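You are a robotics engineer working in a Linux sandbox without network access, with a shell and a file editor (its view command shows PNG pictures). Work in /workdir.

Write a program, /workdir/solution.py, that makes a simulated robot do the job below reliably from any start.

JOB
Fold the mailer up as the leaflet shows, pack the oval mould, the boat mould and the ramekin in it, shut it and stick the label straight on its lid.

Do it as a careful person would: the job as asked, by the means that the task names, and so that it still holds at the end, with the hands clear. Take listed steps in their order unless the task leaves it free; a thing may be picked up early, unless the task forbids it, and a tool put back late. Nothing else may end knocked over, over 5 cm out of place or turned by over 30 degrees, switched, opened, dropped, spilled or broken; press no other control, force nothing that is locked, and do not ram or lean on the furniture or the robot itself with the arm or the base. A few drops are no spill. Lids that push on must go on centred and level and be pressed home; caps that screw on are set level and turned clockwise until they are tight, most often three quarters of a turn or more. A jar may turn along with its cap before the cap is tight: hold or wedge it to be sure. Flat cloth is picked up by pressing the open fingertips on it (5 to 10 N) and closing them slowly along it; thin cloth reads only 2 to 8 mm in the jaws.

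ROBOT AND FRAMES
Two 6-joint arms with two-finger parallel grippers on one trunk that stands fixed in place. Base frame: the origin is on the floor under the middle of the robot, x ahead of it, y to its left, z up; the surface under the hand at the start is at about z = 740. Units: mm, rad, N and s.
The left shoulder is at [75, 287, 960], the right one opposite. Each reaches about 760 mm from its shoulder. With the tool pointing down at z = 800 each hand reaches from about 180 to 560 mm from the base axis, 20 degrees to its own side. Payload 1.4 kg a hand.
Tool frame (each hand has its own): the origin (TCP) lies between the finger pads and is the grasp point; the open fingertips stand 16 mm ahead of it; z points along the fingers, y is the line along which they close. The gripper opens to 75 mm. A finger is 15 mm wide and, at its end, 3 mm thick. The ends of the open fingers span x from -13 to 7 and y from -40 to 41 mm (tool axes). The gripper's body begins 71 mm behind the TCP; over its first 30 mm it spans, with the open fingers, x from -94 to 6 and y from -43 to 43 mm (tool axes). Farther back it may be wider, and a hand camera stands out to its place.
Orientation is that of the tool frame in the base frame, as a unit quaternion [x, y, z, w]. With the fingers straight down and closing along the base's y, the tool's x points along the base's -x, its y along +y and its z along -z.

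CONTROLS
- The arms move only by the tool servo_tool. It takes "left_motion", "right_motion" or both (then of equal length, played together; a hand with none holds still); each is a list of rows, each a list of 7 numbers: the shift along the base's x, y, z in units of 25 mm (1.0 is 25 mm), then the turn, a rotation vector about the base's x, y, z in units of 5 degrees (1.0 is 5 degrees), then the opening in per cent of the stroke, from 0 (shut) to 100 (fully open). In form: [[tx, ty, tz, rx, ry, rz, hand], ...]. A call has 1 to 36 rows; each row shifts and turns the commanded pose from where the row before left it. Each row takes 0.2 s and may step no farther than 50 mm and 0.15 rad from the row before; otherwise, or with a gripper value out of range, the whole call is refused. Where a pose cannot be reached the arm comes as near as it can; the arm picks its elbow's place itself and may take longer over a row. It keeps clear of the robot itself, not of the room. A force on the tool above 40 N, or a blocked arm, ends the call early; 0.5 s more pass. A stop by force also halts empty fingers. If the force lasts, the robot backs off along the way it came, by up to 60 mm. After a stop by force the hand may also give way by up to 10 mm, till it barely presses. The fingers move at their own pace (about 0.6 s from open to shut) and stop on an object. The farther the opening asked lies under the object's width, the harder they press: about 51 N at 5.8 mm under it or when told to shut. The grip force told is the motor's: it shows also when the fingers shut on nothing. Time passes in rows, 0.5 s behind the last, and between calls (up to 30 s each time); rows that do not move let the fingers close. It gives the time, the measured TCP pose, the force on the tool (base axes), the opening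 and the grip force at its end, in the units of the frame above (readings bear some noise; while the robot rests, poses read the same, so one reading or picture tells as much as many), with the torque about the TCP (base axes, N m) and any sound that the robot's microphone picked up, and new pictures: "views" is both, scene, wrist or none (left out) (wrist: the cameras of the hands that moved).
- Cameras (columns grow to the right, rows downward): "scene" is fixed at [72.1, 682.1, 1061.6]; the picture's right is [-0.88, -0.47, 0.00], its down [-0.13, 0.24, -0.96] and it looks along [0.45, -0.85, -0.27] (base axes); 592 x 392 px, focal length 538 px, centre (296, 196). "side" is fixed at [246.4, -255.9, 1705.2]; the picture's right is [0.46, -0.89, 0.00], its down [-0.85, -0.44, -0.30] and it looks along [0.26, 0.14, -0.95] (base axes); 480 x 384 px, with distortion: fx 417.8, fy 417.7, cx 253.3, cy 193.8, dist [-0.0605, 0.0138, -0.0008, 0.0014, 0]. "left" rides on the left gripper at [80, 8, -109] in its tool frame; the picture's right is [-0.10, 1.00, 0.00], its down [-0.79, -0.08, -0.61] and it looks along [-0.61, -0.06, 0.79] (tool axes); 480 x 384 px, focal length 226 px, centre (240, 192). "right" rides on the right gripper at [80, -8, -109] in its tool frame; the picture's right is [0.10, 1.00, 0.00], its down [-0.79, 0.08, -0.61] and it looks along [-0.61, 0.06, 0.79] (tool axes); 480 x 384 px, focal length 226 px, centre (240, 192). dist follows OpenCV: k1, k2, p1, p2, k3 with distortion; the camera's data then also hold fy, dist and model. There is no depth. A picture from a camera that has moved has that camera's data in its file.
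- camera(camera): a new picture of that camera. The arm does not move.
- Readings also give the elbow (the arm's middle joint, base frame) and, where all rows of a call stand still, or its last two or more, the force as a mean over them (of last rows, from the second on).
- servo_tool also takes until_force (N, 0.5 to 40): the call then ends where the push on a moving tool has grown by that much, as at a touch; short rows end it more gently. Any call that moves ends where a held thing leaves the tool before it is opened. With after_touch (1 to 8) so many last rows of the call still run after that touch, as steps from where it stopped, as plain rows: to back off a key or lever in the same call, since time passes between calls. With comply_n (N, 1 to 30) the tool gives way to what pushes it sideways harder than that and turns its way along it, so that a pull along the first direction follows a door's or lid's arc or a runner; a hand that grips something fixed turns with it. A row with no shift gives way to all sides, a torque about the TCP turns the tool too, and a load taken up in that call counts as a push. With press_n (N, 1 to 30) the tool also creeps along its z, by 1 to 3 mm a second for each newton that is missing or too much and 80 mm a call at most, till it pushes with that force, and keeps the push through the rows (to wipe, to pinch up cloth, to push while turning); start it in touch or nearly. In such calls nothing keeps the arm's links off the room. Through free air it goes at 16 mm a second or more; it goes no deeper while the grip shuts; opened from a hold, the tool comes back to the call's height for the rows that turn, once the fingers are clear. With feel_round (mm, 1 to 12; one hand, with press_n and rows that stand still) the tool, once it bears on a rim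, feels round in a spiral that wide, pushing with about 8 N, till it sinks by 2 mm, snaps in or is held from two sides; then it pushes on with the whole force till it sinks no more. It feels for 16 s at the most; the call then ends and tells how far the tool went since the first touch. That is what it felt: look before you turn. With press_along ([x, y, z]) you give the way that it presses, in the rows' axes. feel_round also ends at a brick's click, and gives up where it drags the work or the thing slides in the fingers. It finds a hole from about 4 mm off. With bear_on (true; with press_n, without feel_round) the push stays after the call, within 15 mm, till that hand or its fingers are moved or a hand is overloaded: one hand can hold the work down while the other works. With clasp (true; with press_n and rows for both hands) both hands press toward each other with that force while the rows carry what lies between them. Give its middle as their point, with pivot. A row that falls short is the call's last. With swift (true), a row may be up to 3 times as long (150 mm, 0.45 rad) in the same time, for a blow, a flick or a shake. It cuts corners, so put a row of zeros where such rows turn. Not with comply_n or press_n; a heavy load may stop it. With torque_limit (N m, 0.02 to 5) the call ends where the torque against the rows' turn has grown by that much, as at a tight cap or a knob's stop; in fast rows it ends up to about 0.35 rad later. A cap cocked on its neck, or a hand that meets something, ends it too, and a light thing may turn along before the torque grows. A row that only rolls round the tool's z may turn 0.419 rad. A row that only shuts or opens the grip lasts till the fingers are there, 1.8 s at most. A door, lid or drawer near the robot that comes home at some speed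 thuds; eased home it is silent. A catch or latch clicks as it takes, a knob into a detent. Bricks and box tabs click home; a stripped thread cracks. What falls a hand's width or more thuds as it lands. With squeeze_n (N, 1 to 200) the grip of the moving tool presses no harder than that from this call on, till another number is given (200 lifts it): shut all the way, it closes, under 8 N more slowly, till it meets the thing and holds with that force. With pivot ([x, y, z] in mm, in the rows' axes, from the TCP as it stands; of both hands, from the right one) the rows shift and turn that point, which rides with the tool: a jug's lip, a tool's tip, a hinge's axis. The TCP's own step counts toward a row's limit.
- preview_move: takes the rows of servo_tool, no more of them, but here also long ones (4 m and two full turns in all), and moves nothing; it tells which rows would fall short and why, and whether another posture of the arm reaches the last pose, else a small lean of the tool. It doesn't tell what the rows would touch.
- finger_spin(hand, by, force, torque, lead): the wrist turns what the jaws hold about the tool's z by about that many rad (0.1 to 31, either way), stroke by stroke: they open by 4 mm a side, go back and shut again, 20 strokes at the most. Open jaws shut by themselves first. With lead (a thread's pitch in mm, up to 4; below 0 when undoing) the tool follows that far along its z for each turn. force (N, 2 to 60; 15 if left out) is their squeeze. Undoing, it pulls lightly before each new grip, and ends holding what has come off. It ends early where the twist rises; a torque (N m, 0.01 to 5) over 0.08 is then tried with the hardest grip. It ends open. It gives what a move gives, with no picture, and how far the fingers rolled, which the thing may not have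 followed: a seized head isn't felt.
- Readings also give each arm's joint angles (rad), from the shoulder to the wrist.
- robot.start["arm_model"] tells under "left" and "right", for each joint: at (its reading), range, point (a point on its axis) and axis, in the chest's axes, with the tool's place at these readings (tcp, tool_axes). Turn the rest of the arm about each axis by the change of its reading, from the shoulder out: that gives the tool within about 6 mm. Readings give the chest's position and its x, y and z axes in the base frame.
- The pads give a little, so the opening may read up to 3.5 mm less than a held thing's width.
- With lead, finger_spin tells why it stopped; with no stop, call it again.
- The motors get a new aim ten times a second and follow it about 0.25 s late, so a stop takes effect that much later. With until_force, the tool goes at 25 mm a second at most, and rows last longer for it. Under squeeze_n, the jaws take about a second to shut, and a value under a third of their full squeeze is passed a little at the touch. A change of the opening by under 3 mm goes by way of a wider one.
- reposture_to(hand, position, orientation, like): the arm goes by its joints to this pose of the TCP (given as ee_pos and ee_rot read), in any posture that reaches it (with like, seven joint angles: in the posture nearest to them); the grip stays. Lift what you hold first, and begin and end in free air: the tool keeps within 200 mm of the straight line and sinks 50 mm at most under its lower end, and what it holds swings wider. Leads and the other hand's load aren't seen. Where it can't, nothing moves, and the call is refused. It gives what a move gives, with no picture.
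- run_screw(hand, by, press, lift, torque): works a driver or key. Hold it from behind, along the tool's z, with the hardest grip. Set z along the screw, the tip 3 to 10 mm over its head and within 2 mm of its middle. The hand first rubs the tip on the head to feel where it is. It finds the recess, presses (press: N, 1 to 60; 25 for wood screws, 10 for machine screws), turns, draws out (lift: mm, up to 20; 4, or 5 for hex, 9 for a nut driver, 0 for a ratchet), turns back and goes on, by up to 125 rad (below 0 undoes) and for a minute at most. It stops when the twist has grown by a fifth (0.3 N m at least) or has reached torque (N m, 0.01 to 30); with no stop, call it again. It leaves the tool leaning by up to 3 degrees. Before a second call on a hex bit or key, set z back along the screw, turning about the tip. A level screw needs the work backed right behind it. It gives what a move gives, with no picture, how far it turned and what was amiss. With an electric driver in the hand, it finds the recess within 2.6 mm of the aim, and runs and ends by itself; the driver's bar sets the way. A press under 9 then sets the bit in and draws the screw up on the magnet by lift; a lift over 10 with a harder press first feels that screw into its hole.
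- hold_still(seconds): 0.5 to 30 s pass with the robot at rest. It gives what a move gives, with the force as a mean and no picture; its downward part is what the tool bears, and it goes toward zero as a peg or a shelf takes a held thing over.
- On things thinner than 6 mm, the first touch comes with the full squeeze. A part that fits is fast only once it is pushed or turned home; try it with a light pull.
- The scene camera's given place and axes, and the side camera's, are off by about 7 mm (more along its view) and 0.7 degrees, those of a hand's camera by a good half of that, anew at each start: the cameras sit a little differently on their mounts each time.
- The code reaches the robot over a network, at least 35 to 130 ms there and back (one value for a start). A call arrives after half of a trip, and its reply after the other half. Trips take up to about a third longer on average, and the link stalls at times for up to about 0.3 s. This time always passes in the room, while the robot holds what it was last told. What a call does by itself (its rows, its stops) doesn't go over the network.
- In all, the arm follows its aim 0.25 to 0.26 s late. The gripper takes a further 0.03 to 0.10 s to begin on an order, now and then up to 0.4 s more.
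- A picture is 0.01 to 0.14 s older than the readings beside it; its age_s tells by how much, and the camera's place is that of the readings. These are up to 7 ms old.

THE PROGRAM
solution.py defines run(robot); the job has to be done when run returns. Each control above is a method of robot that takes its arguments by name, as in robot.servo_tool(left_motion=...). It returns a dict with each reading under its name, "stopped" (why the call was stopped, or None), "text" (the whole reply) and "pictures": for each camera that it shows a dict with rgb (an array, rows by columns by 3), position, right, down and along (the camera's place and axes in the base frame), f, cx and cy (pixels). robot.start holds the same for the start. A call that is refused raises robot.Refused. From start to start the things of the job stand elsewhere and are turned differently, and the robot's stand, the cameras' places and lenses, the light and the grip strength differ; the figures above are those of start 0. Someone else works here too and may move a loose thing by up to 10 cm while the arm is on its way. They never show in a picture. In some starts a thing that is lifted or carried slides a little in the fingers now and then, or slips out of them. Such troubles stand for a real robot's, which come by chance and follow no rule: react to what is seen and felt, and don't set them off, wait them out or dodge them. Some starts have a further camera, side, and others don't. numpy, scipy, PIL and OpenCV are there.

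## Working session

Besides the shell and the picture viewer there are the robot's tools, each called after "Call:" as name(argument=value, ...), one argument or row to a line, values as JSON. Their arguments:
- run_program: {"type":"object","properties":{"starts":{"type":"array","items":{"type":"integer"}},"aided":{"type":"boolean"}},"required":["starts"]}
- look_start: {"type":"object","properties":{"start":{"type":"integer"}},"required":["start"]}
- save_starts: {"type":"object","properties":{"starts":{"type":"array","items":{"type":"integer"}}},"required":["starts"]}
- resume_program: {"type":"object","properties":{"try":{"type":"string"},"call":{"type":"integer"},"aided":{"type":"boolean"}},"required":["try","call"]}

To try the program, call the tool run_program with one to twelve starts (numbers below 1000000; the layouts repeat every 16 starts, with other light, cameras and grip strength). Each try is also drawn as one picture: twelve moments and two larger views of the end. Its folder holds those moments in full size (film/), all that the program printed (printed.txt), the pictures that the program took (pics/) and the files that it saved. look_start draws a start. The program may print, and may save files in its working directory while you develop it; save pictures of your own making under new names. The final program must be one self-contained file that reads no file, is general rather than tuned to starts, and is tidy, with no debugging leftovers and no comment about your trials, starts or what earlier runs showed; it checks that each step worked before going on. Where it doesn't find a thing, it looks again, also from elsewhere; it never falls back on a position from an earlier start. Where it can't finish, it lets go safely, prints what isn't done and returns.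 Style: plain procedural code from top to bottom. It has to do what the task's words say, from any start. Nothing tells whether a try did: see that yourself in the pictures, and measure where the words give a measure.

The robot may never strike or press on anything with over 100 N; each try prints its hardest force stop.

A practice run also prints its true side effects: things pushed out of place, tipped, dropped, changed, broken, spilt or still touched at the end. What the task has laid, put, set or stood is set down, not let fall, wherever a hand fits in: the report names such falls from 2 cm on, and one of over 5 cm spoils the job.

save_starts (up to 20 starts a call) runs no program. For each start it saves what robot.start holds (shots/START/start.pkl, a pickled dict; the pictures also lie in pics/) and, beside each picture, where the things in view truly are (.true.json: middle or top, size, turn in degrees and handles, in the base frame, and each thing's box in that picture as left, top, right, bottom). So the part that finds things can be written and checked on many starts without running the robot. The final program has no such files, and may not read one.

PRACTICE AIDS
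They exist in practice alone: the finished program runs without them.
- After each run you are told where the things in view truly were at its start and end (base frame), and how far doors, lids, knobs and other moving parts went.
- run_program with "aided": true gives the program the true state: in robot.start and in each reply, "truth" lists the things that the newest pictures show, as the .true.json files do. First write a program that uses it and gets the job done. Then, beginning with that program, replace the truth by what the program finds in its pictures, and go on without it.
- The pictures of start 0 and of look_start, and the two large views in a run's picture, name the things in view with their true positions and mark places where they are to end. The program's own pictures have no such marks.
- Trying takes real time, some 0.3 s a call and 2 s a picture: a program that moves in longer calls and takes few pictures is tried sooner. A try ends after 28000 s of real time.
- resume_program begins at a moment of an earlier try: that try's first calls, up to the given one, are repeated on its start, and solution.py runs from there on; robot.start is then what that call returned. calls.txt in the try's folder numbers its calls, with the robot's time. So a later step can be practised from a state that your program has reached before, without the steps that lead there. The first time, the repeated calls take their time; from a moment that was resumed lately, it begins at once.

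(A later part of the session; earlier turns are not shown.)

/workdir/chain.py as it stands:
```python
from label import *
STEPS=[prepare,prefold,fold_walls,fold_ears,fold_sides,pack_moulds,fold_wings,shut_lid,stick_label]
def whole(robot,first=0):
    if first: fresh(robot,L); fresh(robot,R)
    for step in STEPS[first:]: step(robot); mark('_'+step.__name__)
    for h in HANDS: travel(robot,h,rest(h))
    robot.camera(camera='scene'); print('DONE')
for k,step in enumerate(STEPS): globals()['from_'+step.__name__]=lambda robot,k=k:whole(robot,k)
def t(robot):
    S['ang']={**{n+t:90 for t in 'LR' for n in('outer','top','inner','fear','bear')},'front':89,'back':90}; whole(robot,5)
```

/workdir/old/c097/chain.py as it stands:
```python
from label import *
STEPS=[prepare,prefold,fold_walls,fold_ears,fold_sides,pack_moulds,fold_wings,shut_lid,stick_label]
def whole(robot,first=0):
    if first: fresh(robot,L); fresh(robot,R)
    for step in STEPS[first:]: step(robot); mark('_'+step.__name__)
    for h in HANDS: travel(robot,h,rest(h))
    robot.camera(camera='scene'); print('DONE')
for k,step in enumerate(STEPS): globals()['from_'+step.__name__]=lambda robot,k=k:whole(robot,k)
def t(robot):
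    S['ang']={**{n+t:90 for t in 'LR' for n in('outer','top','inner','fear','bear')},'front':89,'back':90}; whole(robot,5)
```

```bash
cd /workdir && cat kin.py vis.py cal.py
```

```text
import numpy as np
from scipy.spatial.transform import Rotation as Rot
SIDE={'left':1,'right':-1}
LO=np.array([-2.583,-1.535,0.035,-1.535,0.035,-2.059]); HI=np.array([3.019,2.059,3.054,1.535,3.106,2.059])
Q0=np.array([0,0,np.pi/2,0,np.pi/2,0])
def rotv(v):
    a=np.sqrt(v[0]*v[0]+v[1]*v[1]+v[2]*v[2])
    if a<1e-12: return np.eye(3)
    x,y,z=v[0]/a,v[1]/a,v[2]/a; K=np.array([[0,-z,y],[z,0,-x],[-y,x,0]])
    return np.eye(3)+np.sin(a)*K+(1-np.cos(a))*K@K
def logr(R): return Rot.from_matrix(R).as_rotvec()
def pose(R,p):
    T=np.eye(4);T[:3,:3]=R;T[:3,3]=p;return T
def inv(T): return pose(T[:3,:3].T,-T[:3,:3].T@T[:3,3])
def fk(h,q):
    s=SIDE[h]
    P=np.array([[60,0,919.],[80,0,960],[80,0,1224],[325,0,1284],[399,0,1284],[434.3,0,1284]])+[0,300*s,0]
    A=np.array([[0,0,-s],[0,1,0],[0,1,0],[0,1,0],[0,0,s],[-s,0,0.]])
    R=np.eye(3);t=np.zeros(3);Pw=[];Aw=[]
    for j in range(6):
        Pw.append(R@P[j]+t);Aw.append(R@A[j])
        r=rotv(A[j]*(q[j]-Q0[j])); t=t+R@(P[j]-r@P[j]); R=R@r
    T=pose(R@np.array([[0,0,1],[0,1,0],[-1,0,0.]]),R@np.array([565.3,300*s,1240])+t)
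    return T,np.array(Pw),np.array(Aw)
def jac(T,P,A): return np.vstack([np.cross(A,T[:3,3]-P).T,A.T])
def ik(h,Tg,q=None,n=60):
    q=np.array([0.5,0.5,1.2,1.0,1.57,0.]) if q is None else np.array(q,float)
    W=np.array([1,1,1,200,200,200.])
    for i in range(n):
        T,P,A=fk(h,q); e=np.r_[Tg[:3,3]-T[:3,3],logr(Tg[:3,:3]@T[:3,:3].T)]*W
        if np.abs(e).max()<0.02: break
        J=jac(T,P,A)*W[:,None]
        d=np.linalg.solve(J.T@J+100*np.eye(6),J.T@e); d*=min(1,0.4/np.abs(d).max())
        q=np.clip(q+d,LO,HI)
    return q,np.linalg.norm(e)
def six(r,h): return np.delete(np.array(r[h+'_joint angles']),2)
def readpose(r,h): return pose(Rot.from_quat(r[h+'_ee_rot']).as_matrix(),r[h+'_ee_pos'])
def campose(c): return pose(np.column_stack([c['right'],c['down'],c['along']]),c['position'])
import numpy as np, cv2
from kin import *
from scipy.ndimage import map_coordinates
THICK=3.0
def _half():
    wing=[(111+44*t-21.8*t*(1-t),77+48*t+21.8*t*(1-t)) for t in np.linspace(0,1,6)]
    return dict(
     outer=('base',88.2,[(-53,88.2),(-53,146.3),(-48.9,146.3),(48.9,146.3),(53,146.3),(53,88.2)],(2,5)),
     top=('outer',146.3,[(-48.9,146.3),(-48.9,153.1),(48.9,153.1),(48.9,146.3)],(1,3)),
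     inner=('top',153.1,[(-48.7,153.1),(-45.8,209),(45.8,209),(48.7,153.1)],(3,)),
     fear=('front',84.8,[(-106.7,84.8),(-105.4,106.5),(-91.2,131.4),(-58,131.4),(-54.5,127),(-54,84.8)],(5,)),
     bear=('back',84.8,[(54,84.8),(54.5,127),(58,131.4),(91.2,131.4),(105.4,106.5),(106.7,84.8)],(5,)),
     wing=('lid',77,wing+[(184.8,125),(201.3,77)],(7,)))
def build():
    corner=[(237.2+22.8*np.sin(t),49.3+22.8*np.cos(t)) for t in np.linspace(0,np.pi/2,5)]
    notch=[(-108.5+12*np.cos(t),12*np.sin(t)) for t in np.linspace(-np.pi/2,np.pi/2,7)]
    P={'base':(None,None,None,[(-51.5,-88.2),(-51.5,88.2),(51.5,88.2),(51.5,-88.2)],(0,1,2,3)),
       'front':('base',(-51.5,0),(0,1,0),[(-51.5,84.8),(-51.5,-84.8),(-108.5,-84.8),*notch,(-108.5,84.8)],(0,1,10)),
       'back':('base',(51.5,0),(0,-1,0),[(51.5,-84.8),(51.5,84.8),(109.1,84.8),(109.1,-84.8)],(0,1,2,3)),
       'lid':('back',(109.1,0),(0,-1,0),[(109.1,-77),(109.1,77),(210,77),(210,-77)],(0,1,2,3)),
       'flap':('lid',(210,0),(0,-1,0),[(210,-72.1),(210,72.1),*corner,*[(x,-y) for x,y in corner[::-1]]],(0,))}
    for tag,s in (('L',1),('R',-1)):
        for n,(par,y,poly,creases) in _half().items():
            P[n+tag]=(par+tag if par in('outer','top') else par,(0,s*y),(s,0,0),[(a,s*b) for a,b in poly],creases)
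    return P
PANELS=build(); NAMES=list(PANELS); IDX={n:i for i,n in enumerate(NAMES)}
POLY=[np.array(PANELS[n][3],float) for n in NAMES]
def frames(ang):
    F=[]
    for n,(par,pt,ax,_,_) in PANELS.items():
        if par is None: F.append(np.eye(4)); continue
        R=rotv(np.array(ax)*np.radians(ang.get(n,0.))); c=np.array([*pt,THICK/2])
        F.append(F[IDX[par]]@pose(R,c-R@c))
    return np.array(F)
def samples(gap=5.0):
    out=[]
    def add(i,poly,creases,sign):
        poly=np.array(poly,float); nxt=np.roll(poly,-1,0); area=np.sum(poly[:,0]*nxt[:,1]-poly[:,1]*nxt[:,0])
        for k,(a,b) in enumerate(zip(poly,nxt)):
            L=np.linalg.norm(b-a); n=max(1,int(L/gap)); d=(b-a)/L; nrm=np.array([d[1],-d[0]])*np.sign(area)*sign
            for t in (np.arange(n)+1)/(n+1): out.append([i,*(a+(b-a)*t),*nrm,k in creases])
    for i,n in enumerate(NAMES): add(i,POLY[i],PANELS[n][4],1)
    for s in (1,-1): add(0,[(-10.6,78.8*s),(10.6,78.8*s),(10.6,83.3*s),(-10.6,83.3*s)],(),-1)
    return np.array(out)
SAMP=samples()
MASKS=[]
for poly in POLY:
    m=np.zeros((800,800),np.uint8); cv2.fillPoly(m,[np.int32(np.round((poly+400)*16))],1,shift=4); MASKS.append(m)
MASKS=np.array(MASKS)
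FOC,CEN=225.7,np.array([239.5,191.5])
def proj(C,P):
    Q=(P-C[:3,3])@C[:3,:3]; return Q[...,:2]/np.maximum(Q[...,2:],1)*FOC+CEN
def rays(C,u): return np.c_[(u-CEN)/FOC,np.ones(len(u))]@C[:3,:3].T
def cast(F,o,d):
    """distance along rays d from o to each panel's mid-plane (inf where it misses)"""
    out=np.full((len(F),len(d)),np.inf)
    for i,T in enumerate(F):
        oo=(o-T[:3,3])@T[:3,:3]; dd=d@T[:3,:3]; t=(THICK/2-oo[2])/np.where(np.abs(dd[:,2])<1e-9,1e-9,dd[:,2])
        p=np.clip(np.round(oo[:2]+dd[:,:2]*t[:,None])+400,0,799).astype(int)
        out[i]=np.where((t>0)&(MASKS[i,p[:,1],p[:,0]]>0),t,np.inf)
    return out
def hand_hulls(w):
    f=np.array([[6,0,17],[6,3,17],[-6,0,17],[-6,3,17],[6,26,-62],[6,0,-62],[-70,0,-62],[-70,22,-62],[-50,12,-33]],float)+[0,w/2,0]
    box=lambda x0,x1,y,z0,z1: np.array([[x,b,z] for x in (x0,x1) for b in(-y,y) for z in (z0,z1)],float)
    return [f,f*[1,-1,1],box(-94,6,max(46,w/2+26),-68,-56),box(-94,6,48,-100,-62),box(-76,-12,32,-230,-100)]
def draw_hulls(mask,C,hulls,val=1):
    for H in hulls:
        Q=(H-C[:3,3])@C[:3,:3]
        near=Q[:,2]<8
        if near.all(): continue
        if near.any():
            a=Q[~near][:,None];b=Q[near][None]; t=(a[...,2]-8)/(a[...,2]-b[...,2]); Q=np.r_[Q[~near],(a+(b-a)*t[...,None]).reshape(-1,3)]
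        u=np.clip(Q[:,:2]/Q[:,2:]*FOC+CEN,-3e4,3e4)
        cv2.fillConvexPoly(mask,cv2.convexHull(np.int32(u)),val)
def edge_points(F,C):
    """model edge samples that show against something that is not card"""
    i=SAMP[:,0].astype(int); T=F[i]; o=C[:3,3]
    up=np.einsum('ij,ij->i',o-T[:,:3,3],T[:,:3,2])>THICK/2
    loc=np.c_[SAMP[:,1:3],up*THICK]; P=np.einsum('ijk,ik->ij',T[:,:3,:3],loc)+T[:,:3,3]
    N=np.einsum('ijk,ik->ij',T[:,:3,:2],SAMP[:,3:5]); u=proj(C,P); t=proj(C,P+np.cross(T[:,:3,2],N))-u
    t/=np.linalg.norm(t,axis=1)[:,None]+1e-9; n=np.c_[-t[:,1],t[:,0]]; across=((proj(C,P+N)-u)*n).sum(1); n*=np.sign(across)[:,None]
    depth=(P-o)@C[:3,2]
    hit=cast(F,o,rays(C,u)); hit[i,np.arange(len(i))]=np.inf
    seen=(hit.min(0)>depth-8)&(depth>15)&(np.abs(across)*depth/FOC>0.12)
    behind=cast(F,o,rays(C,u+n*(1.5+2.5*FOC/np.maximum(depth,15))[:,None])).min(0)
    slot=np.arange(len(i))>=len(i)-10
    return i,loc,u,n,seen,np.isfinite(behind)&~slot,depth
def find_edges(f,u,n,reach):
    s=np.arange(-reach-1.5,reach+1.51,0.5); Q=u[:,None]+n[:,None]*s[None,:,None]
    V=map_coordinates(f,[Q[...,1],Q[...,0]],order=1,mode='nearest'); G=V[:,:-4]-V[:,4:]; k=G.argmax(1); g=G.max(1)
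    w=np.maximum(G-0.6*g[:,None],0)*(np.abs(np.arange(G.shape[1])-k[:,None])<4)
    return (w*s[2:-2]).sum(1)/(w.sum(1)+1e-9),g
def cardness(rgb):
    a=cv2.GaussianBlur(rgb.astype(np.float32),(0,0),0.7); return a[...,0]-0.7*a[...,1]
def rob(r,c): return np.sign(r)*c*np.sqrt(np.log1p((r/c)**2))
def solve(f,x,n=3,eps=1e-3):
    for _ in range(n):
        r=f(x); J=np.array([(f(x+eps*e)-r)/eps for e in np.eye(len(x))]).T
        x=x-np.linalg.solve(J.T@J+1e-9*np.eye(len(x)),J.T@r)
    return x
from core import *
from vis import *
MOUNT={'left':pose(rotv([-0.496,-0.5479,1.6017]),[80.12,7.89,-108.47]),'right':pose(rotv([-0.5337,-0.4839,1.4153]),[79.84,-7.92,-109.5])}
FINGER=np.array([[5,26.6,-61],[5,21.3,-42],[5,12.2,-22],[5,6,-3],[5.5,2.9,16],[5.5,0.1,16],[-3.5,-0.2,16],[-10.7,-1.1,5],[-45.8,1.2,-33]])
FLAT=frames({})
def nudge(T,x): return T@pose(rotv(np.radians(x[:3])),x[3:6])
def planar(x,y,a): return pose(rotv([0,0,np.radians(a)]),[x,y,TABLE])
def heading(B): return np.degrees(np.arctan2(B[1,0],B[0,0]))
def arm_hulls(h):
    T,P,A=fk(h,joints(h)); cube=np.array([[a,b,c] for a in(-1,1) for b in(-1,1) for c in(-1,1)],float)
    out=[at(T,H) for H in hand_hulls(S['r'][h+'_width'])]+[at(T,np.r_[cube*16+[88,0,-118],cube*6+[-20,0,-118]])]
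    return out+[np.r_[P[2]+cube*38,P[3]+cube*38],np.r_[P[3]+cube*35,P[4]+cube*35,P[4]*1.9-P[5]*0.9+cube*30]]
def view_of(h,pic):
    M=S[h].get('mount',MOUNT[h]); C=true_pose(h)@M
    own=np.zeros((384,480),np.uint8); draw_hulls(own,M,hand_hulls(S['r'][h+'_width']))
    mask=cv2.dilate(own,np.ones((9,9) if 'mount' in S[h] else (25,25))); mask[:4]=mask[-4:]=1; mask[:,:4]=mask[:,-4:]=1
    other=np.zeros_like(own); draw_hulls(other,C,arm_hulls(OTHER[h])); mask|=cv2.dilate(other,np.ones((9,9)))
    return dict(h=h,rgb=pic['rgb'],f=cardness(pic['rgb']),mask=mask,q=S[h]['q']+sag(h,S[h]['q']),C=C,width=S['r'][h+'_width'])
def look(robot,h):
    for _ in range(5):
        before=six(S['r'],h); take(robot.hold_still(seconds=0.5))
        if np.abs(six(S['r'],h)-before).max()<0.006: break
    r=robot.camera(camera=h); return view_of(h,r['pictures'][h])
def balanced(rgb):
    """a hand camera's picture with its colour cast taken off, judged by the grey of the gripper"""
    a=cv2.GaussianBlur(rgb.astype(np.float32),(0,0),0.8)+3
    grey=np.median(a[345:380,170:310].reshape(-1,3),0); return a*(grey.mean()/grey*[0.98,0.98,1.04])**0.7
def chroma(rgb):
    a=balanced(rgb); total=a.sum(2); return (a[...,0]-a[...,1])/total,(a[...,1]-a[...,2])/total,total
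def colours(rgb):
    """where a picture shows card, and where the green table"""
    rg,gb,total=chroma(rgb)
    return (rg>0.04)&(gb>0.035)&(gb<rg*2.2)&(total>70),(rg<-0.04)&(gb>0)
def fit_mount(h,views):
    t=np.concatenate([k+(np.arange(n)+1)/(n+1) for k,n in enumerate([4,4,4,5,3,3,3,5])]); k=t.astype(int)
    D=FINGER[k+1]-FINGER[k]; P=FINGER[k]+D*(t-k)[:,None]+[0,37.45,0]
    P=np.r_[P,P*[1,-1,1]]; D=np.r_[D,-D*[1,-1,1]]; M=MOUNT[h]
    d=proj(M,P+D*0.01)-proj(M,P); n=np.c_[-d[:,1],d[:,0]]/np.linalg.norm(d,axis=1)[:,None]
    fs=[cv2.GaussianBlur(v['rgb'].astype(np.float32),(0,0),0.6)@np.float32([0.7,1,-0.7]) for v in views if v['width']>73]
    g=np.arange(-11,11.1,1.); ts=np.stack(np.meshgrid(g,g,g[::2]),-1).reshape(-1,3)
    Q=((P-M[:3,3])@M[:3,:3])[None]-ts[:,None]; U=Q[...,:2]/Q[...,2:]*FOC+CEN; score=0
    for f in fs:
        f=np.log(np.maximum(cv2.GaussianBlur(f,(0,0),0.8),0)+10); s=lambda U:map_coordinates(f,[U[...,1],U[...,0]],order=1)
        score=score+np.clip(s(U+2*n)-s(U-2*n),0,0.5).sum(1)
    x=np.r_[0,0,0,ts[score.argmax()]]
    for reach in (4,3,2,2,2):
        u=proj(nudge(M,x),P); found=[find_edges(-f,u,n,reach) for f in fs]
        off=np.array([o for o,_ in found]); w=np.array([g>12 for _,g in found])/np.sqrt(1+(off/(reach/4))**2)/np.sqrt(len(fs))
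        x=solve(lambda x:np.r_[((((proj(nudge(M,x),P)-u)*n).sum(1)-off)*w).ravel(),x*[2,2,2,.2,.2,.2]],x,1)
    return nudge(M,x)
def blank_distance():
    m=MASKS.max(0); m=cv2.morphologyEx(m,cv2.MORPH_CLOSE,np.ones((5,5)))
    return cv2.distanceTransform(1-m,cv2.DIST_L2,5)-cv2.distanceTransform(m,cv2.DIST_L2,5)
BLANK=blank_distance()
def blank_gap(p): return map_coordinates(BLANK,[p[...,1]+400,p[...,0]+400],order=1,mode='nearest')
def on_plane(C,u,z):
    d=rays(C,u); return C[:3,3]+d*((z-C[2,3])/np.minimum(d[:,2],-0.05))[:,None]
def card_contour(v):
    """pixels where the largest patch of card borders on the green table, and pixels within that patch"""
    card,green=colours(v['rgb']); card=cv2.morphologyEx(np.uint8(card&(v['mask']==0)),cv2.MORPH_OPEN,np.ones((5,5)))
    n,lab,stats,_=cv2.connectedComponentsWithStats(card)
    if n<2 or stats[1:,4].max()<1500: return None
    card=np.uint8(np.isin(lab,1+np.flatnonzero(stats[1:,4]>0.15*stats[1:,4].max())))
    edge=(card>cv2.erode(card,np.ones((3,3))))&(cv2.dilate(np.uint8(green),np.ones((7,7)))>0)&(cv2.dilate(v['mask'],np.ones((5,5)))==0)
    pick=lambda m,n:np.argwhere(m)[:,::-1][::max(1,int(m.sum())//n)].astype(float)
    return pick(edge,150),pick(card>0,60)
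def find_blank(v):
    """the flat blank's pose, searched for over the whole table"""
    found=card_contour(v)
    if found is None or len(found[0])<40: return None
    edge,inside=found; E=on_plane(v['C'],edge,TABLE+THICK)[:,:2]; I=on_plane(v['C'],inside,TABLE+THICK)[:,:2]
    g=np.stack(np.meshgrid(np.arange(200,600,12.),np.arange(-300,230,12.)),-1).reshape(-1,1,2); best=[]
    for a in np.arange(-60,61,6.):
        R=planar(0,0,a)[:2,:2]; cost=np.minimum(np.abs(blank_gap((E[::2]-g)@R)),25).mean(1)+np.clip(blank_gap((I-g)@R),0,25).mean(1)
        best.append((cost.min(),*g[cost.argmin(),0],a))
    fits=[rough_fit(v,planar(*b[1:]),edge) for b in sorted(best)[:4]]
    cost,C=min(fits,key=lambda f:f[0])
    return C if cost<1.5 else None
def rough_fit(v,B,edge,scales=(12,8,6,4,3,2,2)):
    C=inv(B)@v['C']; x=np.zeros(6)
    def gaps(x):
        Cx=nudge(C,x); P=on_plane(Cx,edge,THICK); return blank_gap(P)*FOC/np.linalg.norm(P-Cx[:3,3],axis=1)
    for c in scales:
        for _ in range(2):
            w=1/np.sqrt(1+(gaps(x)/c)**2); x=solve(lambda x:np.r_[gaps(x)*w,x*np.repeat([0.5,0.06],3)*c],x,1,0.05)
    return np.median(np.abs(gaps(x))),nudge(C,x)
def match_edges(v,F,C,reach):
    i,loc,u,n,seen,oncard,_=edge_points(F,C); k=np.clip(np.int32(u),0,[479,383])
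    ok=np.flatnonzero(seen&~oncard&(v['mask'][k[:,1],k[:,0]]==0))
    off,g=find_edges(v['f'],u[ok],n[ok],reach); good=g>6; k=ok[good]
    return i[k],loc[k],u[k]+n[k]*off[good,None],n[k],len(ok)
def edge_gaps(F,C,m):
    T=F[m[0]]; return ((proj(C,np.einsum('ijk,ik->ij',T[:,:3,:3],m[1])+T[:,:3,3])-m[2])*m[3]).sum(1)
def fine_fit(v,C):
    for reach in (5,4,3,2,2):
        m=match_edges(v,FLAT,C,reach); w=1/np.sqrt(1+(edge_gaps(FLAT,C,m)/(reach/4))**2)
        C=nudge(C,solve(lambda x:np.r_[edge_gaps(FLAT,nudge(C,x),m)*w,x*0.1],np.zeros(6),1))
    good=np.abs(edge_gaps(FLAT,C,m))<0.8
    return C,tuple(a[good] for a in m[:4]),good.sum()/max(m[4],1)
def fit_arms(views,B):
    """joint offsets, camera leans and the blank's pose that explain all views together"""
    def unpack(x): return {h:(np.radians(x[3+12*k:9+12*k]),nudge(S[h]['mount'],x[9+12*k:15+12*k])) for k,h in enumerate(HANDS)},planar(*x[:3])
    def cost(x,pixels):
        arms,B=unpack(x); out=[]
        for v in views:
            off,M=arms[v['h']]; T=fk(v['h'],v['q']+off)[0]; C=inv(B)@T@M
            if pixels: out.append(edge_gaps(FLAT,C,v['match'])*3/np.sqrt(len(v['match'][0])))
            out.append(np.r_[at(inv(C),[0,0,0])-at(inv(v['seen']),[0,0,0]),logr(C[:3,:3].T@v['seen'][:3,:3])*150]*(0.15 if pixels else 0.5))
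            out.append((T[:3,3]-fk(v['h'],v['q'])[0][:3,3])/25)
        return np.concatenate(out+[x[3:]/np.tile([2,4,4,5,3,4,.3,.3,.3,.6,.6,.6],2)])
    x=np.r_[B[0,3],B[1,3],heading(B),np.zeros(24)]
    x=solve(lambda x:cost(x,True),solve(lambda x:cost(x,False),x,3),2)
    arms,B=unpack(x)
    for v in views: v['rms']=np.sqrt(np.mean(edge_gaps(FLAT,inv(B)@fk(v['h'],v['q']+arms[v['h']][0])[0]@arms[v['h']][1],v['match'])**2))
    return arms,B
def gaze(h,az,tilt,roll,target,dist):
    """tool pose whose camera has the target in the free part of its picture"""
    T=tool(az,tilt,roll,[0,0,0]); C=T@MOUNT[h]; d=C[:3,:3]@[0,-0.36,0.93]
    return shifted(T,np.array(target)-d*dist-C[:3,3])
def rest(h): return tool(-20*SIDE[h],15,0,[330,230*SIDE[h],930])
def measure_blank(v,B=None):
    C=None
    if B is not None:
        found=card_contour(v)
        if found is not None and len(found[0])>30:
            cost,C=rough_fit(v,B,found[0]); C=C if cost<1.5 else None
    C=find_blank(v) if C is None else C
    if C is None: return False
    v['seen'],v['match'],share=fine_fit(v,C); v['share']=share
    return share>0.45 and len(v['match'][0])>50
def flatten(B): return planar(B[0,3],B[1,3],heading(B))
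def calibrate(robot):
    views=[]; every=[]
    for x,y,z,tilt in ((275,200,1000,-2),(400,210,990,16),(330,120,960,10)):
        if views and y<150: break
        play(robot,{h:track(h,[tool(-8*SIDE[h],tilt,0,[x,SIDE[h]*y-40,z])],grip=75,step=40,still=2) for h in HANDS})
        for h in HANDS:
            v=look(robot,h); every.append(v)
            if measure_blank(v): views.append(v)
    if not views: raise RuntimeError('the mailer is not to be seen')
    for h in HANDS: S[h]['mount']=fit_mount(h,[v for v in every if v['h']==h])
    arms,B=fit_arms(views,flatten(views[0]['C']@inv(views[0]['seen'])))
    for h in HANDS: S[h]['off']=arms[h][0]; S[h]['aim']=true_pose(h)
    for h in HANDS:
        s=SIDE[h]; az=np.degrees(np.arctan2(B[1,3]-300*s,B[0,3]-60)); o=OTHER[h]
        for k,(da,tilt,roll,y,dist) in enumerate([(0,30,0,30,260),(-25,40,-65,60,230),(-20,20,20,70,240),(25,25,50,0,250)]):
            T=gaze(h,az+da*s,tilt,roll*s,at(B,[20,y*s,0]),dist)
            T=shifted(T,[0,0,max(0,TABLE+75-at(T,TIP)[2])])
            if ik(h,T,joints(h))[1]>3: print('skip',h,k); continue
            tracks={h:track(h,[T],step=40,rstep=0.13,still=2)}
            if k==0: tracks[o]=track(o,[shifted(rest(o),[0,-60*s+B[1,3]/2,0])],step=40,rstep=0.13)
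            play(robot,tracks); v=look(robot,h); every.append(v)
            if measure_blank(v,B): views.append(v)
    for h in HANDS: S[h]['mount']=fit_mount(h,[v for v in every if v['h']==h])
    arms,B=fit_arms(views,B)
    for h in HANDS: S[h]['off'],S[h]['mount']=arms[h]; S[h]['aim']=true_pose(h)
    S['box']=B
    for v in every: v['C']=fk(v['h'],v['q']+S[v['h']]['off'])[0]@S[v['h']]['mount']
    S['views']=every
    print('cal',len(every),[(v['h'][0],len(v['match'][0]),round(float(v['share']),2),round(float(v['rms']),1)) for v in views],B[:2,3].round(1),round(heading(B),1),*[np.degrees(S[h]['off']).round(1) for h in HANDS])
```

```bash
cd /workdir && cat find.py room.py dev.py; cat mk.sh sum.sh rd.sh
```

```text
from cal import *
MOULDS={'oval':(40.5,27,19),'boat':(41,17,17),'ramekin':(26,26,22)}
CELL=3.0
GRID=np.stack(np.meshgrid(np.arange(130,860,CELL),np.arange(-680,560,CELL),indexing='ij'),-1)
PATCH=np.stack(np.meshgrid(*[np.arange(-22,23)*CELL]*2,indexing='ij'),-1)
def mean_over(image,shape): return cv2.filter2D(image,-1,np.float32(shape/shape.sum()))
def tinted(v):
    if 'grey' not in v:
        rg,gb,total=chroma(v['rgb']); green=(rg<-0.035)&(gb>0.015)
        v.update(grey=np.clip((0.075-gb-0.5*np.abs(rg))/0.065,0,1),green=green,light=total/np.median(total[green] if green.any() else total))
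    return v
def from_above(v,image,z,outside=0):
    P=np.dstack([GRID,np.full(GRID.shape[:2],z)]); u=proj(v['C'],P).astype(np.float32)
    return cv2.remap(np.where(v['mask']>0,outside,image).astype(np.float32),u[...,0],u[...,1],cv2.INTER_LINEAR,borderValue=outside)
def on_grid(image,p): return map_coordinates(image,np.moveaxis((p[...,:2]-GRID[0,0])/CELL,-1,0),order=1,mode='nearest')
def find_table(views):
    """the frame of the table's front right corner"""
    front=[]; right=[]
    for v in map(tinted,views):
        top=cv2.morphologyEx(np.float32(v['green']),cv2.MORPH_OPEN,np.ones((5,5))); soft=cv2.GaussianBlur(top,(0,0),2)
        rim=(top>cv2.erode(top,np.ones((3,3))))&(cv2.dilate(v['mask'],np.ones((7,7)))==0)&(cv2.dilate(v['grey'],np.ones((7,7)))>0.5)
        u=np.argwhere(rim)[:,::-1]; n=np.c_[cv2.Sobel(soft,-1,1,0)[rim],cv2.Sobel(soft,-1,0,1)[rim]]; n/=np.linalg.norm(n,axis=1)[:,None]+1e-6
        p=on_plane(v['C'],u,TABLE); d=on_plane(v['C'],u+np.c_[-n[:,1],n[:,0]],TABLE)-p; d/=np.linalg.norm(d,axis=1)[:,None]+1e-6
        low=on_plane(v['C'],u,TABLE-25); near=np.linalg.norm(p-v['C'][:3,3],axis=1)<650
        front.append(np.where(low[:,:1]>p[:,:1],low,p)[near&(d[:,1]<-0.9),:2]); right.append(p[near&(d[:,0]>0.9)&(p[:,1]<-250),:2])
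    front=np.concatenate(front); right=np.concatenate(right)
    if len(front)<100 or len(right)<30: return None
    def peak(x):
        g=np.arange(x.min(),x.max()+1); votes=np.exp(-((x[:,None]-g)/3)**2).sum(0); return votes.max(),g[votes.argmax()]
    (_,x),a=max((peak(front[::3]@planar(0,0,a)[:2,0]),a) for a in np.arange(-5,5.1,0.25))
    R=planar(0,0,a)[:2,:2]
    return planar(*R@[x,peak(right@R[:,1])[1]],a)
def bare_map(views,B):
    """for each place the distance from anything but bare table and the flat blank"""
    votes=total=0
    for v in map(tinted,views):
        d=np.linalg.norm(GRID-v['C'][:2,3],axis=-1); weight=from_above(v,np.ones_like(v['grey']),TABLE)/(1+(d/(v['C'][2,3]-TABLE))**2)**3
        votes=votes+weight*from_above(v,v['green'],TABLE); total=total+weight
    card=blank_gap((GRID-B[:2,3])@B[:2,:2])<8
    bare=cv2.morphologyEx(np.uint8((votes>0.5*total)&(total>1e-3)|card),cv2.MORPH_CLOSE,cv2.getStructuringElement(cv2.MORPH_ELLIPSE,(11,11)))
    return cv2.distanceTransform(bare,cv2.DIST_L2,5)*CELL
def mould_points(name):
    """the rim, and the ramekin's foot; a tin's outside mirrors the table and does not show"""
    a,b,h=MOULDS[name]; t=np.linspace(0,2*np.pi,72,endpoint=False); rim=np.c_[a*np.cos(t),b*np.sin(t),h+0*t]
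    return np.r_[rim,rim*[0.93,0.93,0]] if name=='ramekin' else rim
def fit_mould(v,name,B,reaches=(7,5,3,2,2)):
    """match a mould's outline to the picture; gives its pose and the share of the outline that fits"""
    t=np.linspace(0,2*np.pi,48,endpoint=False); n=np.c_[np.cos(t),np.sin(t)]; M=mould_points(name); C=v['C']
    moved=lambda x:B@pose(rotv([0,0,np.radians(x[2])]),[x[0],x[1],0]); x=np.zeros(4)
    for reach in reaches:
        P=M[(proj(C,at(moved(x),M))@n.T).argmax(0)]; u=proj(C,at(moved(x),P))+n*(0.7+x[3]); k=np.clip(np.int32(u),0,[479,383])
        off,g=find_edges(v['grey'],u,n,reach); ok=(g>0.25)&(v['mask'][k[:,1],k[:,0]]==0)
        gaps=lambda x:((proj(C,at(moved(x),P))-u)*n).sum(1)+0.7+x[3]-off
        w=ok/np.sqrt(1+(gaps(x)/(reach/3))**2); x=solve(lambda x:np.r_[gaps(x)*w,x*[0.03,0.03,0.02,6]],x,1,0.01)
    inside=map_coordinates(v['grey'],(u-n*3).T[::-1],order=1,mode='nearest')
    return moved(x),np.mean(ok*inside*np.exp(-(gaps(x)*np.linalg.norm(B[:3,3]-C[:3,3])/FOC/1.6)**2))
def find_mould(v,name,near=None,most=130):
    """the place in this view that looks most like the mould, and how well it does"""
    a,b,h=MOULDS[name]; grey=from_above(tinted(v),v['grey'],TABLE+h-3,0.4)
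    turns=np.arange(-90,90,15) if a>b else [0]; scores=[]
    for t in turns:
        p=PATCH@planar(0,0,t)[:2,:2]; oval=lambda d:np.hypot(p[...,0]/(a+d),p[...,1]/(b+d))<1
        scores.append(mean_over(grey,oval(-2))-mean_over(grey,oval(11)&~oval(4)))
    x,y=np.moveaxis((GRID-S['table'][:2,3])@S['table'][:2,:2],-1,0); ours=(x>5)&(y>10)&((y<800)|(S['bare']>10))&((x<390)|(y>650))
    if 'label' in S: ours&=np.abs((GRID-S['label'][:2,3])@S['label'][:2,:2]-[40,0]).max(-1)>68
    for other,B in S['moulds'].items(): ours&=(np.linalg.norm(GRID-B[:2,3],axis=-1)>35)|(other==name)
    score=np.max(scores,0)*ours*(np.linalg.norm(GRID-near[:2],axis=-1)<most if near is not None else 1); found=[(0,None)]
    for _ in range(5):
        i=np.unravel_index(score.argmax(),score.shape)
        if score[i]<0.45: break
        B=planar(*GRID[i],turns[np.argmax([s[i] for s in scores])]); B,share=fit_mould(v,name,B); score[np.linalg.norm(GRID-GRID[i],axis=-1)<25]=0
        light=np.median(map_coordinates(v['light'],proj(v['C'],at(B,mould_points(name)[:72]*[0.7,0.7,1])).T[::-1],order=1,mode='nearest'))
        found.append((share*on_grid(ours*1.,B[None,:2,3])[0]*(1 if (light<1.15)==(name=='boat') else 0.8),B))
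    return max(found,key=lambda f:f[0])
def find_label(v,z=TABLE+75):
    """the label on its feeder: a white oblong on dark blue"""
    light=tinted(v)['light']; white=from_above(v,(light>1.6)&(v['grey']>0.5),z); blue=from_above(v,(chroma(v['rgb'])[1]<-0.005)&(light<1.3),z); best=(1.55,None)
    for a in range(-80,81,4):
        x,y=np.moveaxis(PATCH@planar(0,0,a)[:2,:2],-1,0); y=np.abs(y)
        score=mean_over(white,(np.abs(x)<37)&(y<25))+mean_over(blue,(x>-5)&(x<54)&(y<41)&((x>40)|(y>28)))
        i=np.unravel_index(score.argmax(),score.shape); best=max(best,(score[i],raised(planar(*GRID[i],a),z-TABLE)),key=lambda b:b[0])
    return None if best[1] is None else fit_label(v,best[1],(6,5,4,2,2))
def label_outline():
    t=np.linspace(-0.85,0.85,12); o=np.ones(12)
    return np.r_[np.c_[38*t,26*o],np.c_[38*t,-26*o],np.c_[38*o,26*t],np.c_[-38*o,26*t]],np.repeat([[0,1],[0,-1],[1,0],[-1,0]],12,0)
def fit_label(v,B,reaches=(5,4,2,2),least=0.6,level=100):
    P,N=[np.c_[a,np.zeros(48)] for a in label_outline()]; C=v['C']; f=v['rgb'][...,2].astype(np.float32)
    moved=lambda x:nudge(B,x); x=np.zeros(6)
    for reach in reaches:
        u=proj(C,at(moved(x),P)); t=proj(C,at(moved(x),P+np.cross([0,0,1],N)))-u; n=np.c_[-t[:,1],t[:,0]]/np.linalg.norm(t,axis=1)[:,None]
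        n*=np.sign(((proj(C,at(moved(x),P+N))-u)*n).sum(1))[:,None]; off,g=find_edges(f,u,n,reach); k=np.clip(np.int32(u),0,[479,383]); ok=(g>15)&(v['mask'][k[:,1],k[:,0]]==0)
        gaps=lambda x:((proj(C,at(moved(x),P))-u)*n).sum(1)+0.35-off
        w=ok/np.sqrt(1+(gaps(x)/(reach/3))**2); x=solve(lambda x:np.r_[gaps(x)*w,x*[level,level,0.03,0.03,0.03,0.3]],x,1,0.01)
    return moved(x) if np.mean(ok&(np.abs(gaps(x))<1))>least else None
from find import *
def box_gap(p,centre,half):
    d=np.abs(p-centre)-half; return np.linalg.norm(np.maximum(d,0),axis=-1)+np.minimum(d.max(-1),0)
def balls(h,q,w):
    """centres and radii of balls that stand for the arm; the first six are the fingers' ends"""
    T,P,A=fk(h,q); both=lambda p:[[x,s*y,z,r] for x,y,z,r in p for s in(1,-1)]
    hand=np.array(both([(1,w/2+1,14,3),(-6,w/2+2,-3,9),(-6,w/2+5,-22,12),(-24,w/2+3,-22,11),(-45,w/2+10,-45,16),(-82,w/2+14,-56,14),(-6,w/2+14,-52,14)])+both([(x,34,z,14) for x in(-82,-44,-6) for z in(-74,-90)])
        +[[88,8*SIDE[h],-118,23],[45,4*SIDE[h],-118,8],[-44,0,-135,32],[-44,0,-175,32]]+S[h].get('load',[]))
    arm=[P[4],P[4]+A[4]*40,P[3]+A[3]*12,P[3]-A[3]*12,*[P[3]+(P[2]-P[3])*t for t in(0.25,0.5,0.75,1)]]
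    return np.r_[at(T,hand[:,:3]),arm],np.r_[hand[:,3],[38]*len(arm)]
def room_gap(h,q,w,spare=0,parts=False):
    """the arm's least distance from all that stands about; the first balls may be spared the table"""
    c,r=balls(h,q,w); p=at(inv(S['table']),c); gaps=dict(stand=box_gap(c,[0,0,821],[165,435,39])-r,wall=p[:,1]+15-r,table=(box_gap(p,[500,500,-15],[500,500,15])-r)[spare:])
    gaps['leaflet']=np.maximum((398+0.45*p[:,2]-p[:,0])*0.9,p[:,1]-634)-r; gaps['neighbour']=np.max([803-p[:,1],on_grid(S['bare'],c)-5,p[:,2]-30],0)-r
    for name,B in S.get('moulds',{}).items():
        a,b,height=MOULDS[name][:3]
        if name!=S.get('wanted'): gaps[name]=box_gap(at(inv(B),c),0,[a-12,b-12,height-12])-12-r
    if S.get('standing'): p=at(inv(S['box']),c); gaps['box']=box_gap(p,[0,0,30],[55,90,31])-r
    if S.get('standing') and not S['ang'].get('lid'): gaps['lid']=box_gap(p,[54,0,135],[10,125,78])-r
    if 'label' in S: p=at(inv(S['label']),c); gaps['feeder']=np.minimum(box_gap(p,[45,0,-38],[59,60,38]),box_gap(p,0,[41,29,3]))-r
    return {k:round(float(g.min())) for k,g in gaps.items()} if parts else min(g.min() for g in gaps.values())
def arms_gap(h,q,w,other):
    c,r=balls(h,q,w); return (np.linalg.norm(c[:,None]-other[0],axis=-1)-r[:,None]-other[1]).min()-25
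def reach(h,T,seed=None):
    """joint angles for a pose with some travel to spare, or None"""
    for q in ([seed] if seed is not None else [])+[[0.3,0.4,1.0,0.7,1.57,j] for j in(0,1.4,-1.4)]:
        q,e=ik(h,T,q,30)
        if e<0.5:
            read=q-S[h]['off']; return q if np.all((read>LO+0.04)&(read<HI-0.04)) and q[2]>0.42 else None
def margin(h,poses,w):
    least=1e3; q=None
    for T in poses:
        q=reach(h,T,q)
        if q is None: return -1e3
        least=min(least,room_gap(h,q,w,6))
    return least
def between(h,q0,q1):
    n=int(max(np.abs(q1-q0).max()/0.13,np.linalg.norm((fk(h,q0)[0]-fk(h,q1)[0])[:3,3])/35))+1
    return [q0+(q1-q0)*k/n for k in range(1,n+1)]
DETOURS=sorted(([x,y,z] for x in(0,-50,50,-110,110) for y in(0,-60,60,-130,130) for z in(0,25,60,110,170)),key=np.linalg.norm)
def swing(h,T,grip=None):
    """rows that lead to a pose by turning all joints evenly, with the least detour that keeps the arm clear"""
    w=S[h]['grip'] if grip is None else grip; q0=ik(h,S[h]['aim'],joints(h))[0]; q1=reach(h,T,q0); q1=ik(h,T,q0)[0] if q1 is None else q1
    other=balls(OTHER[h],joints(OTHER[h]),S[OTHER[h]]['grip']); gap=lambda q:min(room_gap(h,q,w),arms_gap(h,q,w,other))
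    ends=[(q,gap(q)-3) for q in(q0,q1)]; middle=(q0+q1)/2; best=(-1e9,None)
    for d in DETOURS:
        via=np.clip(ik(h,shifted(fk(h,middle)[0],d),middle,6)[0],LO+0.1,HI-0.1); way=between(h,q0,via)+between(h,via,q1); least=1e9
        for q in way:
            least=min(least,gap(q)-min(18,*[g+20*np.abs(q-end).max() for end,g in ends]))
            if least<best[0]: break
        best=max(best,(least,way),key=lambda b:b[0])
        if least>0: break
    print('swing',h,d,round(best[0]),[round(g) for _,g in ends])
    return [(fk(h,q)[0],w,np.zeros(3)) for q in best[1]+[q1]]
def travel(robot,h,T,grip=None):
    r=play(robot,{h:swing(h,T,grip)})
    if S[h].get('unsure') and tip(h)[2]>TABLE+110 and not S[h].get('load'): fresh(robot,h); r=go(robot,h,T)
    return r
import sys,pickle,os,builtins,time,traceback
import numpy as np, devlog, core
np.set_printoptions(precision=1,suppress=True,linewidth=200)
R=[None]; SEEN={}
def short(n): return n[7:].replace('left ','L').replace('right ','R').replace('front ear','fear').replace('back ear','bear').replace(' wall','').replace('wall ','').replace('lid wing','wing').replace('tuck ','')
def truth():
    t=R[0].last.get('truth') or []
    return ' '.join(f"{short(a['name'])}={a['now']:.0f}" for a in sorted(t,key=lambda a:short(a['name'])) if 'now' in a and abs(SEEN.get(a['name'],0)-a['now'])>1.5 and not SEEN.update({a['name']:a['now']}))+' '+' '.join(f"@{a['centre']} {a['yaw']+90:.0f} t{a['tilt']}" for a in t if a['name']=='mailer')
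def P(*a): print(*a,truth())
def mark(name):
    pickle.dump((R[0].n,core.S),open(f'mark_{name}.pkl','wb')); print('MARK',name)
def launch(robot,fn,resume=None):
    robot=devlog.Proxy(robot); R[0]=robot; f=open('out.txt','w'); t0=time.time()
    builtins.print=lambda *a,**k:(f.write(' '.join(map(str,(robot.n,)+a))+'\n'),f.flush())
    for m in list(sys.modules.values()):
        if getattr(m,'__file__','') and str(m.__file__).startswith('/workdir/') and hasattr(m,'mark'): m.mark=mark; m.note=P
    watch()
    if resume:
        robot.n,s=pickle.load(open(resume,'rb')); core.S.update(s)
    else: core.begin(robot.start)
    try: fn(robot)
    except Exception: print(traceback.format_exc())
    mark('end'); print('END real',round(time.time()-t0),'cpu',round(time.process_time()),'sim',robot.last.get('time_s'))
def watch():
    import room
    play=core.play
    def watched(robot,tracks,*a,**k):
        if 'first' in core.S:
            for h,t in tracks.items():
                q=core.joints(h); least={}
                for T,w,F in t[::2]+t[-1:]:
                    q=core.ik(h,T,q)[0]
                    for n,g in room.room_gap(h,q,w,6,True).items(): least[n]=min(least.get(n,99),g)
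                near={n:g for n,g in least.items() if g<6 and n not in('box','lid','table')}
                if near: print('NEAR',h,near)
        return play(robot,tracks,*a,**k)
    for m in list(sys.modules.values()):
        if str(getattr(m,'__file__','')).startswith('/workdir/') and getattr(m,'play',None) is play: m.play=watched
#!/bin/bash
# usage: mk.sh module func [run mark]   -> writes stub; prints call number for resume
RES=None
if [ -n "$3" ]; then RES="'/workdir/runs/$3/mark_$4.pkl'"; python3 -c "import pickle;print('resume call',pickle.load(open($RES,'rb'))[0])"; fi
cat > /workdir/solution.py <<EE
import sys,os
os.environ['OPENBLAS_NUM_THREADS']='1'
sys.path.insert(0,'/workdir')
import dev,$1
def run(robot): dev.launch(robot,$1.$2,$RES)
EE
#!/bin/bash
# short summary of the newest run(s)
n=${1:-$(ls /workdir/runs | tail -1 | cut -c1-3)}
for d in /workdir/runs/${n}_*; do echo "== $(basename $d): $(grep ' MARK _' $d/out.txt | tail -1) | $(grep -h 'Error' $d/out.txt | tail -1 | cut -c1-100) | $(grep ' END' $d/out.txt) | stops $(grep -c 'STOP.*force' $d/out.txt) notes $(grep -c NOTE $d/out.txt)"; done
#!/bin/bash
# rd.sh run_dir from_mark [lines]
awk "/MARK $2/{f=1} f" /workdir/runs/$1/out.txt | grep -v 'swing\|creep\|File\|\^\^\|^    \|NOTE\|NEAR' | sed 's/ @\[.*//' | cut -c1-${W:-150} | head -${3:-400}
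```

```bash
cd /workdir && mkdir -p old/c9 && cp *.py old/c9/ && cat dry.py devlog.py | head -120; grep -c "pick 35" runs/103_*/out.txt; grep -h "obs" runs/103_*/out.txt | awk '{print}' | python3 -c "
import sys,re
for l in sys.stdin:
    m=re.search(r'moved \[\s*(\S+)\s+(\S+)\s*\] (\S+)',l)
    if m and max(abs(float(m[1])),abs(float(m[2])))>22: print(l.strip()[:120])
"
```

```text
import sys,pickle,builtins,time,traceback,types
import chain,core,dev,room,begin,seen,pack,label,lid,steps,pre,ops,cal,find
from chain import *
MODS=[sys.modules[n] for n in 'chain core room begin seen pack label lid steps pre ops cal find'.split()]; REP={}
def put(name,f):
    for m in MODS: setattr(m,name,f)
def who():
    f=sys._getframe(2)
    while f.f_code.co_name in('go','run_keys','travel','both','press','push','settle','fplay','carry'): f=f.f_back
    return f.f_code.co_name
def note(k,v): k=(who(),k); REP[k]=min(REP.get(k,1e9),round(v))
def fplay(robot,tracks,*a,**k):
    n=max(map(len,tracks.values())); q={h:joints(h) for h in HANDS}; w={h:S[h]['grip'] for h in HANDS}
    for i in [*range(0,n,2),n-1]:
        for h,t in tracks.items():
            T,w[h],F=t[min(i,len(t)-1)]; q[h],e=ik(h,T,q[h]); read=q[h]-S[h]['off']; over=np.maximum(read-HI,LO-read).max()
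            if e>2: note(h[0]+' reach',-e)
            if over>0.01: note(h[0]+' limit',-np.degrees(over))
            for name,g in room_gap(h,q[h],w[h],6,True).items():
                if g<6 and name not in('box','lid'): note(h[0]+' '+name,g)
                if g<-5 and name=='feeder' and 'V' in sys.argv[0]+__import__('os').environ.get('V',''): out(who(),at(inv(S['box'])@T,TIP).round(),g,S['label'][:3,3].round(),round(heading(S['label'])),S['table'][:2,3].round())
        g=arms_gap(L,q[L],w[L],balls(R,q[R],w[R]))
        if g<0: note('arms',g)
    for h,t in tracks.items():
        S[h].update(q=q[h]-S[h]['off']-sag(h,q[h]),aim=t[-1][0],grip=t[-1][1],F=t[-1][2]); S['r'][h+'_width']=max(t[-1][1],2.5)
    S['heard']=['click']; return S['r']
def fjaw(robot,h,w): S[h]['grip']=w; S['r'][h+'_width']=max(w,2.5); S['heard']=['click']; return w,0
put('play',fplay); put('jaw',fjaw); put('settle',lambda *a:None); put('look',lambda r,h:{}); put('P',lambda *a:None); put('W',lambda:''); put('A',lambda *a:''); put('mark',lambda n:None)
put('sight_box',lambda v:(1,S['box'],S['ang'],None)); put('audit',lambda *a:None); put('fold_seen',lambda v,f,n:S['ang'][n]); put('tinted',lambda v:v); put('keep',lambda *a:None)
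put('find_mould',lambda v,n,*a:(1,S['moulds'][n])); put('fit_mould',lambda v,n,B,*a:(B,1)); put('find_label',lambda v:S['label']); put("fit_label",lambda v,B,*a:B if a else None); put('measure_blank',lambda v,B:v.update(C=B,seen=np.eye(4)) or True)
dev.R[0]=types.SimpleNamespace(known={},n=0); out=sys.stdout.write; out=lambda *a:sys.stdout.write(" ".join(map(str,a))+"\n"); put('print',lambda *a,**k:None)
for s in sys.argv[1:]:
    S.clear(); S.update(pickle.load(open(f'/workdir/pics/S{s.rstrip("f")}.pkl','rb'))); REP.clear(); t0=time.time(); S['ang']={}; S['wanted']=None
    if s[-1]=='f': S['table'][0,3]=354; S['box'][0,3]=440
    choose_places(); edge=S['table'][0,3]; y=S['work'][1,3]
    S['r']={h+k:75 for h in HANDS for k in('_width','_grip_force','_ft_force')}
    for h in HANDS: S[h].update(q=reach(h,rest(h))-S[h]['off'],grip=75,F=np.zeros(3),aim=rest(h))
    try:
        for h in HANDS: travel(None,h,rest(h))
        clear_way(None)
        for step in STEPS[1:]: step(None)
        for h in HANDS: travel(None,h,rest(h))
    except Exception: out(traceback.format_exc()[-500:])
    out('==',s,round(edge),round(y),round(time.time()-t0),'; '.join(f'{a}:{b} {v}' for (a,b),v in REP.items()))
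import pickle, copy
class Proxy:
    def __init__(s,robot,state=None):
        s._r=robot; s.start=robot.start; s.Refused=robot.Refused; s._f=open('log.pkl','wb'); s.n=0; s.known={}; s.tag=''; s.last=robot.start
        s._dump('start',{},robot.start)
    def _dump(s,name,kw,r):
        s.known.update({a['name']:a for a in r.get('truth') or []})
        pickle.dump(dict(n=s.n,name=name,kw=kw,r=r,tag=s.tag),s._f); s._f.flush()
    def __getattr__(s,name):
        f=getattr(s._r,name)
        def call(**kw):
            r=f(**kw); s.n+=1; s._dump(name,kw,r); s.last=r; return r
        return call
def load(path):
    out=[]
    with open(path+'/log.pkl','rb') as f:
        while True:
            try: out.append(pickle.load(f))
            except EOFError: return out
runs/103_start32/out.txt:5
runs/103_start33/out.txt:5
runs/103_start34/out.txt:0
runs/103_start35/out.txt:5
runs/103_start36/out.txt:5
runs/103_start37/out.txt:4
runs/103_start38/out.txt:6
runs/103_start39/out.txt:6
runs/103_start40/out.txt:5
runs/103_start41/out.txt:6
runs/103_start42/out.txt:3
runs/103_start43/out.txt:4
673 obs right 0.15 moved [122.5 107.2] 8.5 err [276.2 173.4] 16.0  lid=91 flap=90 wingL=91 wingR=90 back=89
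```

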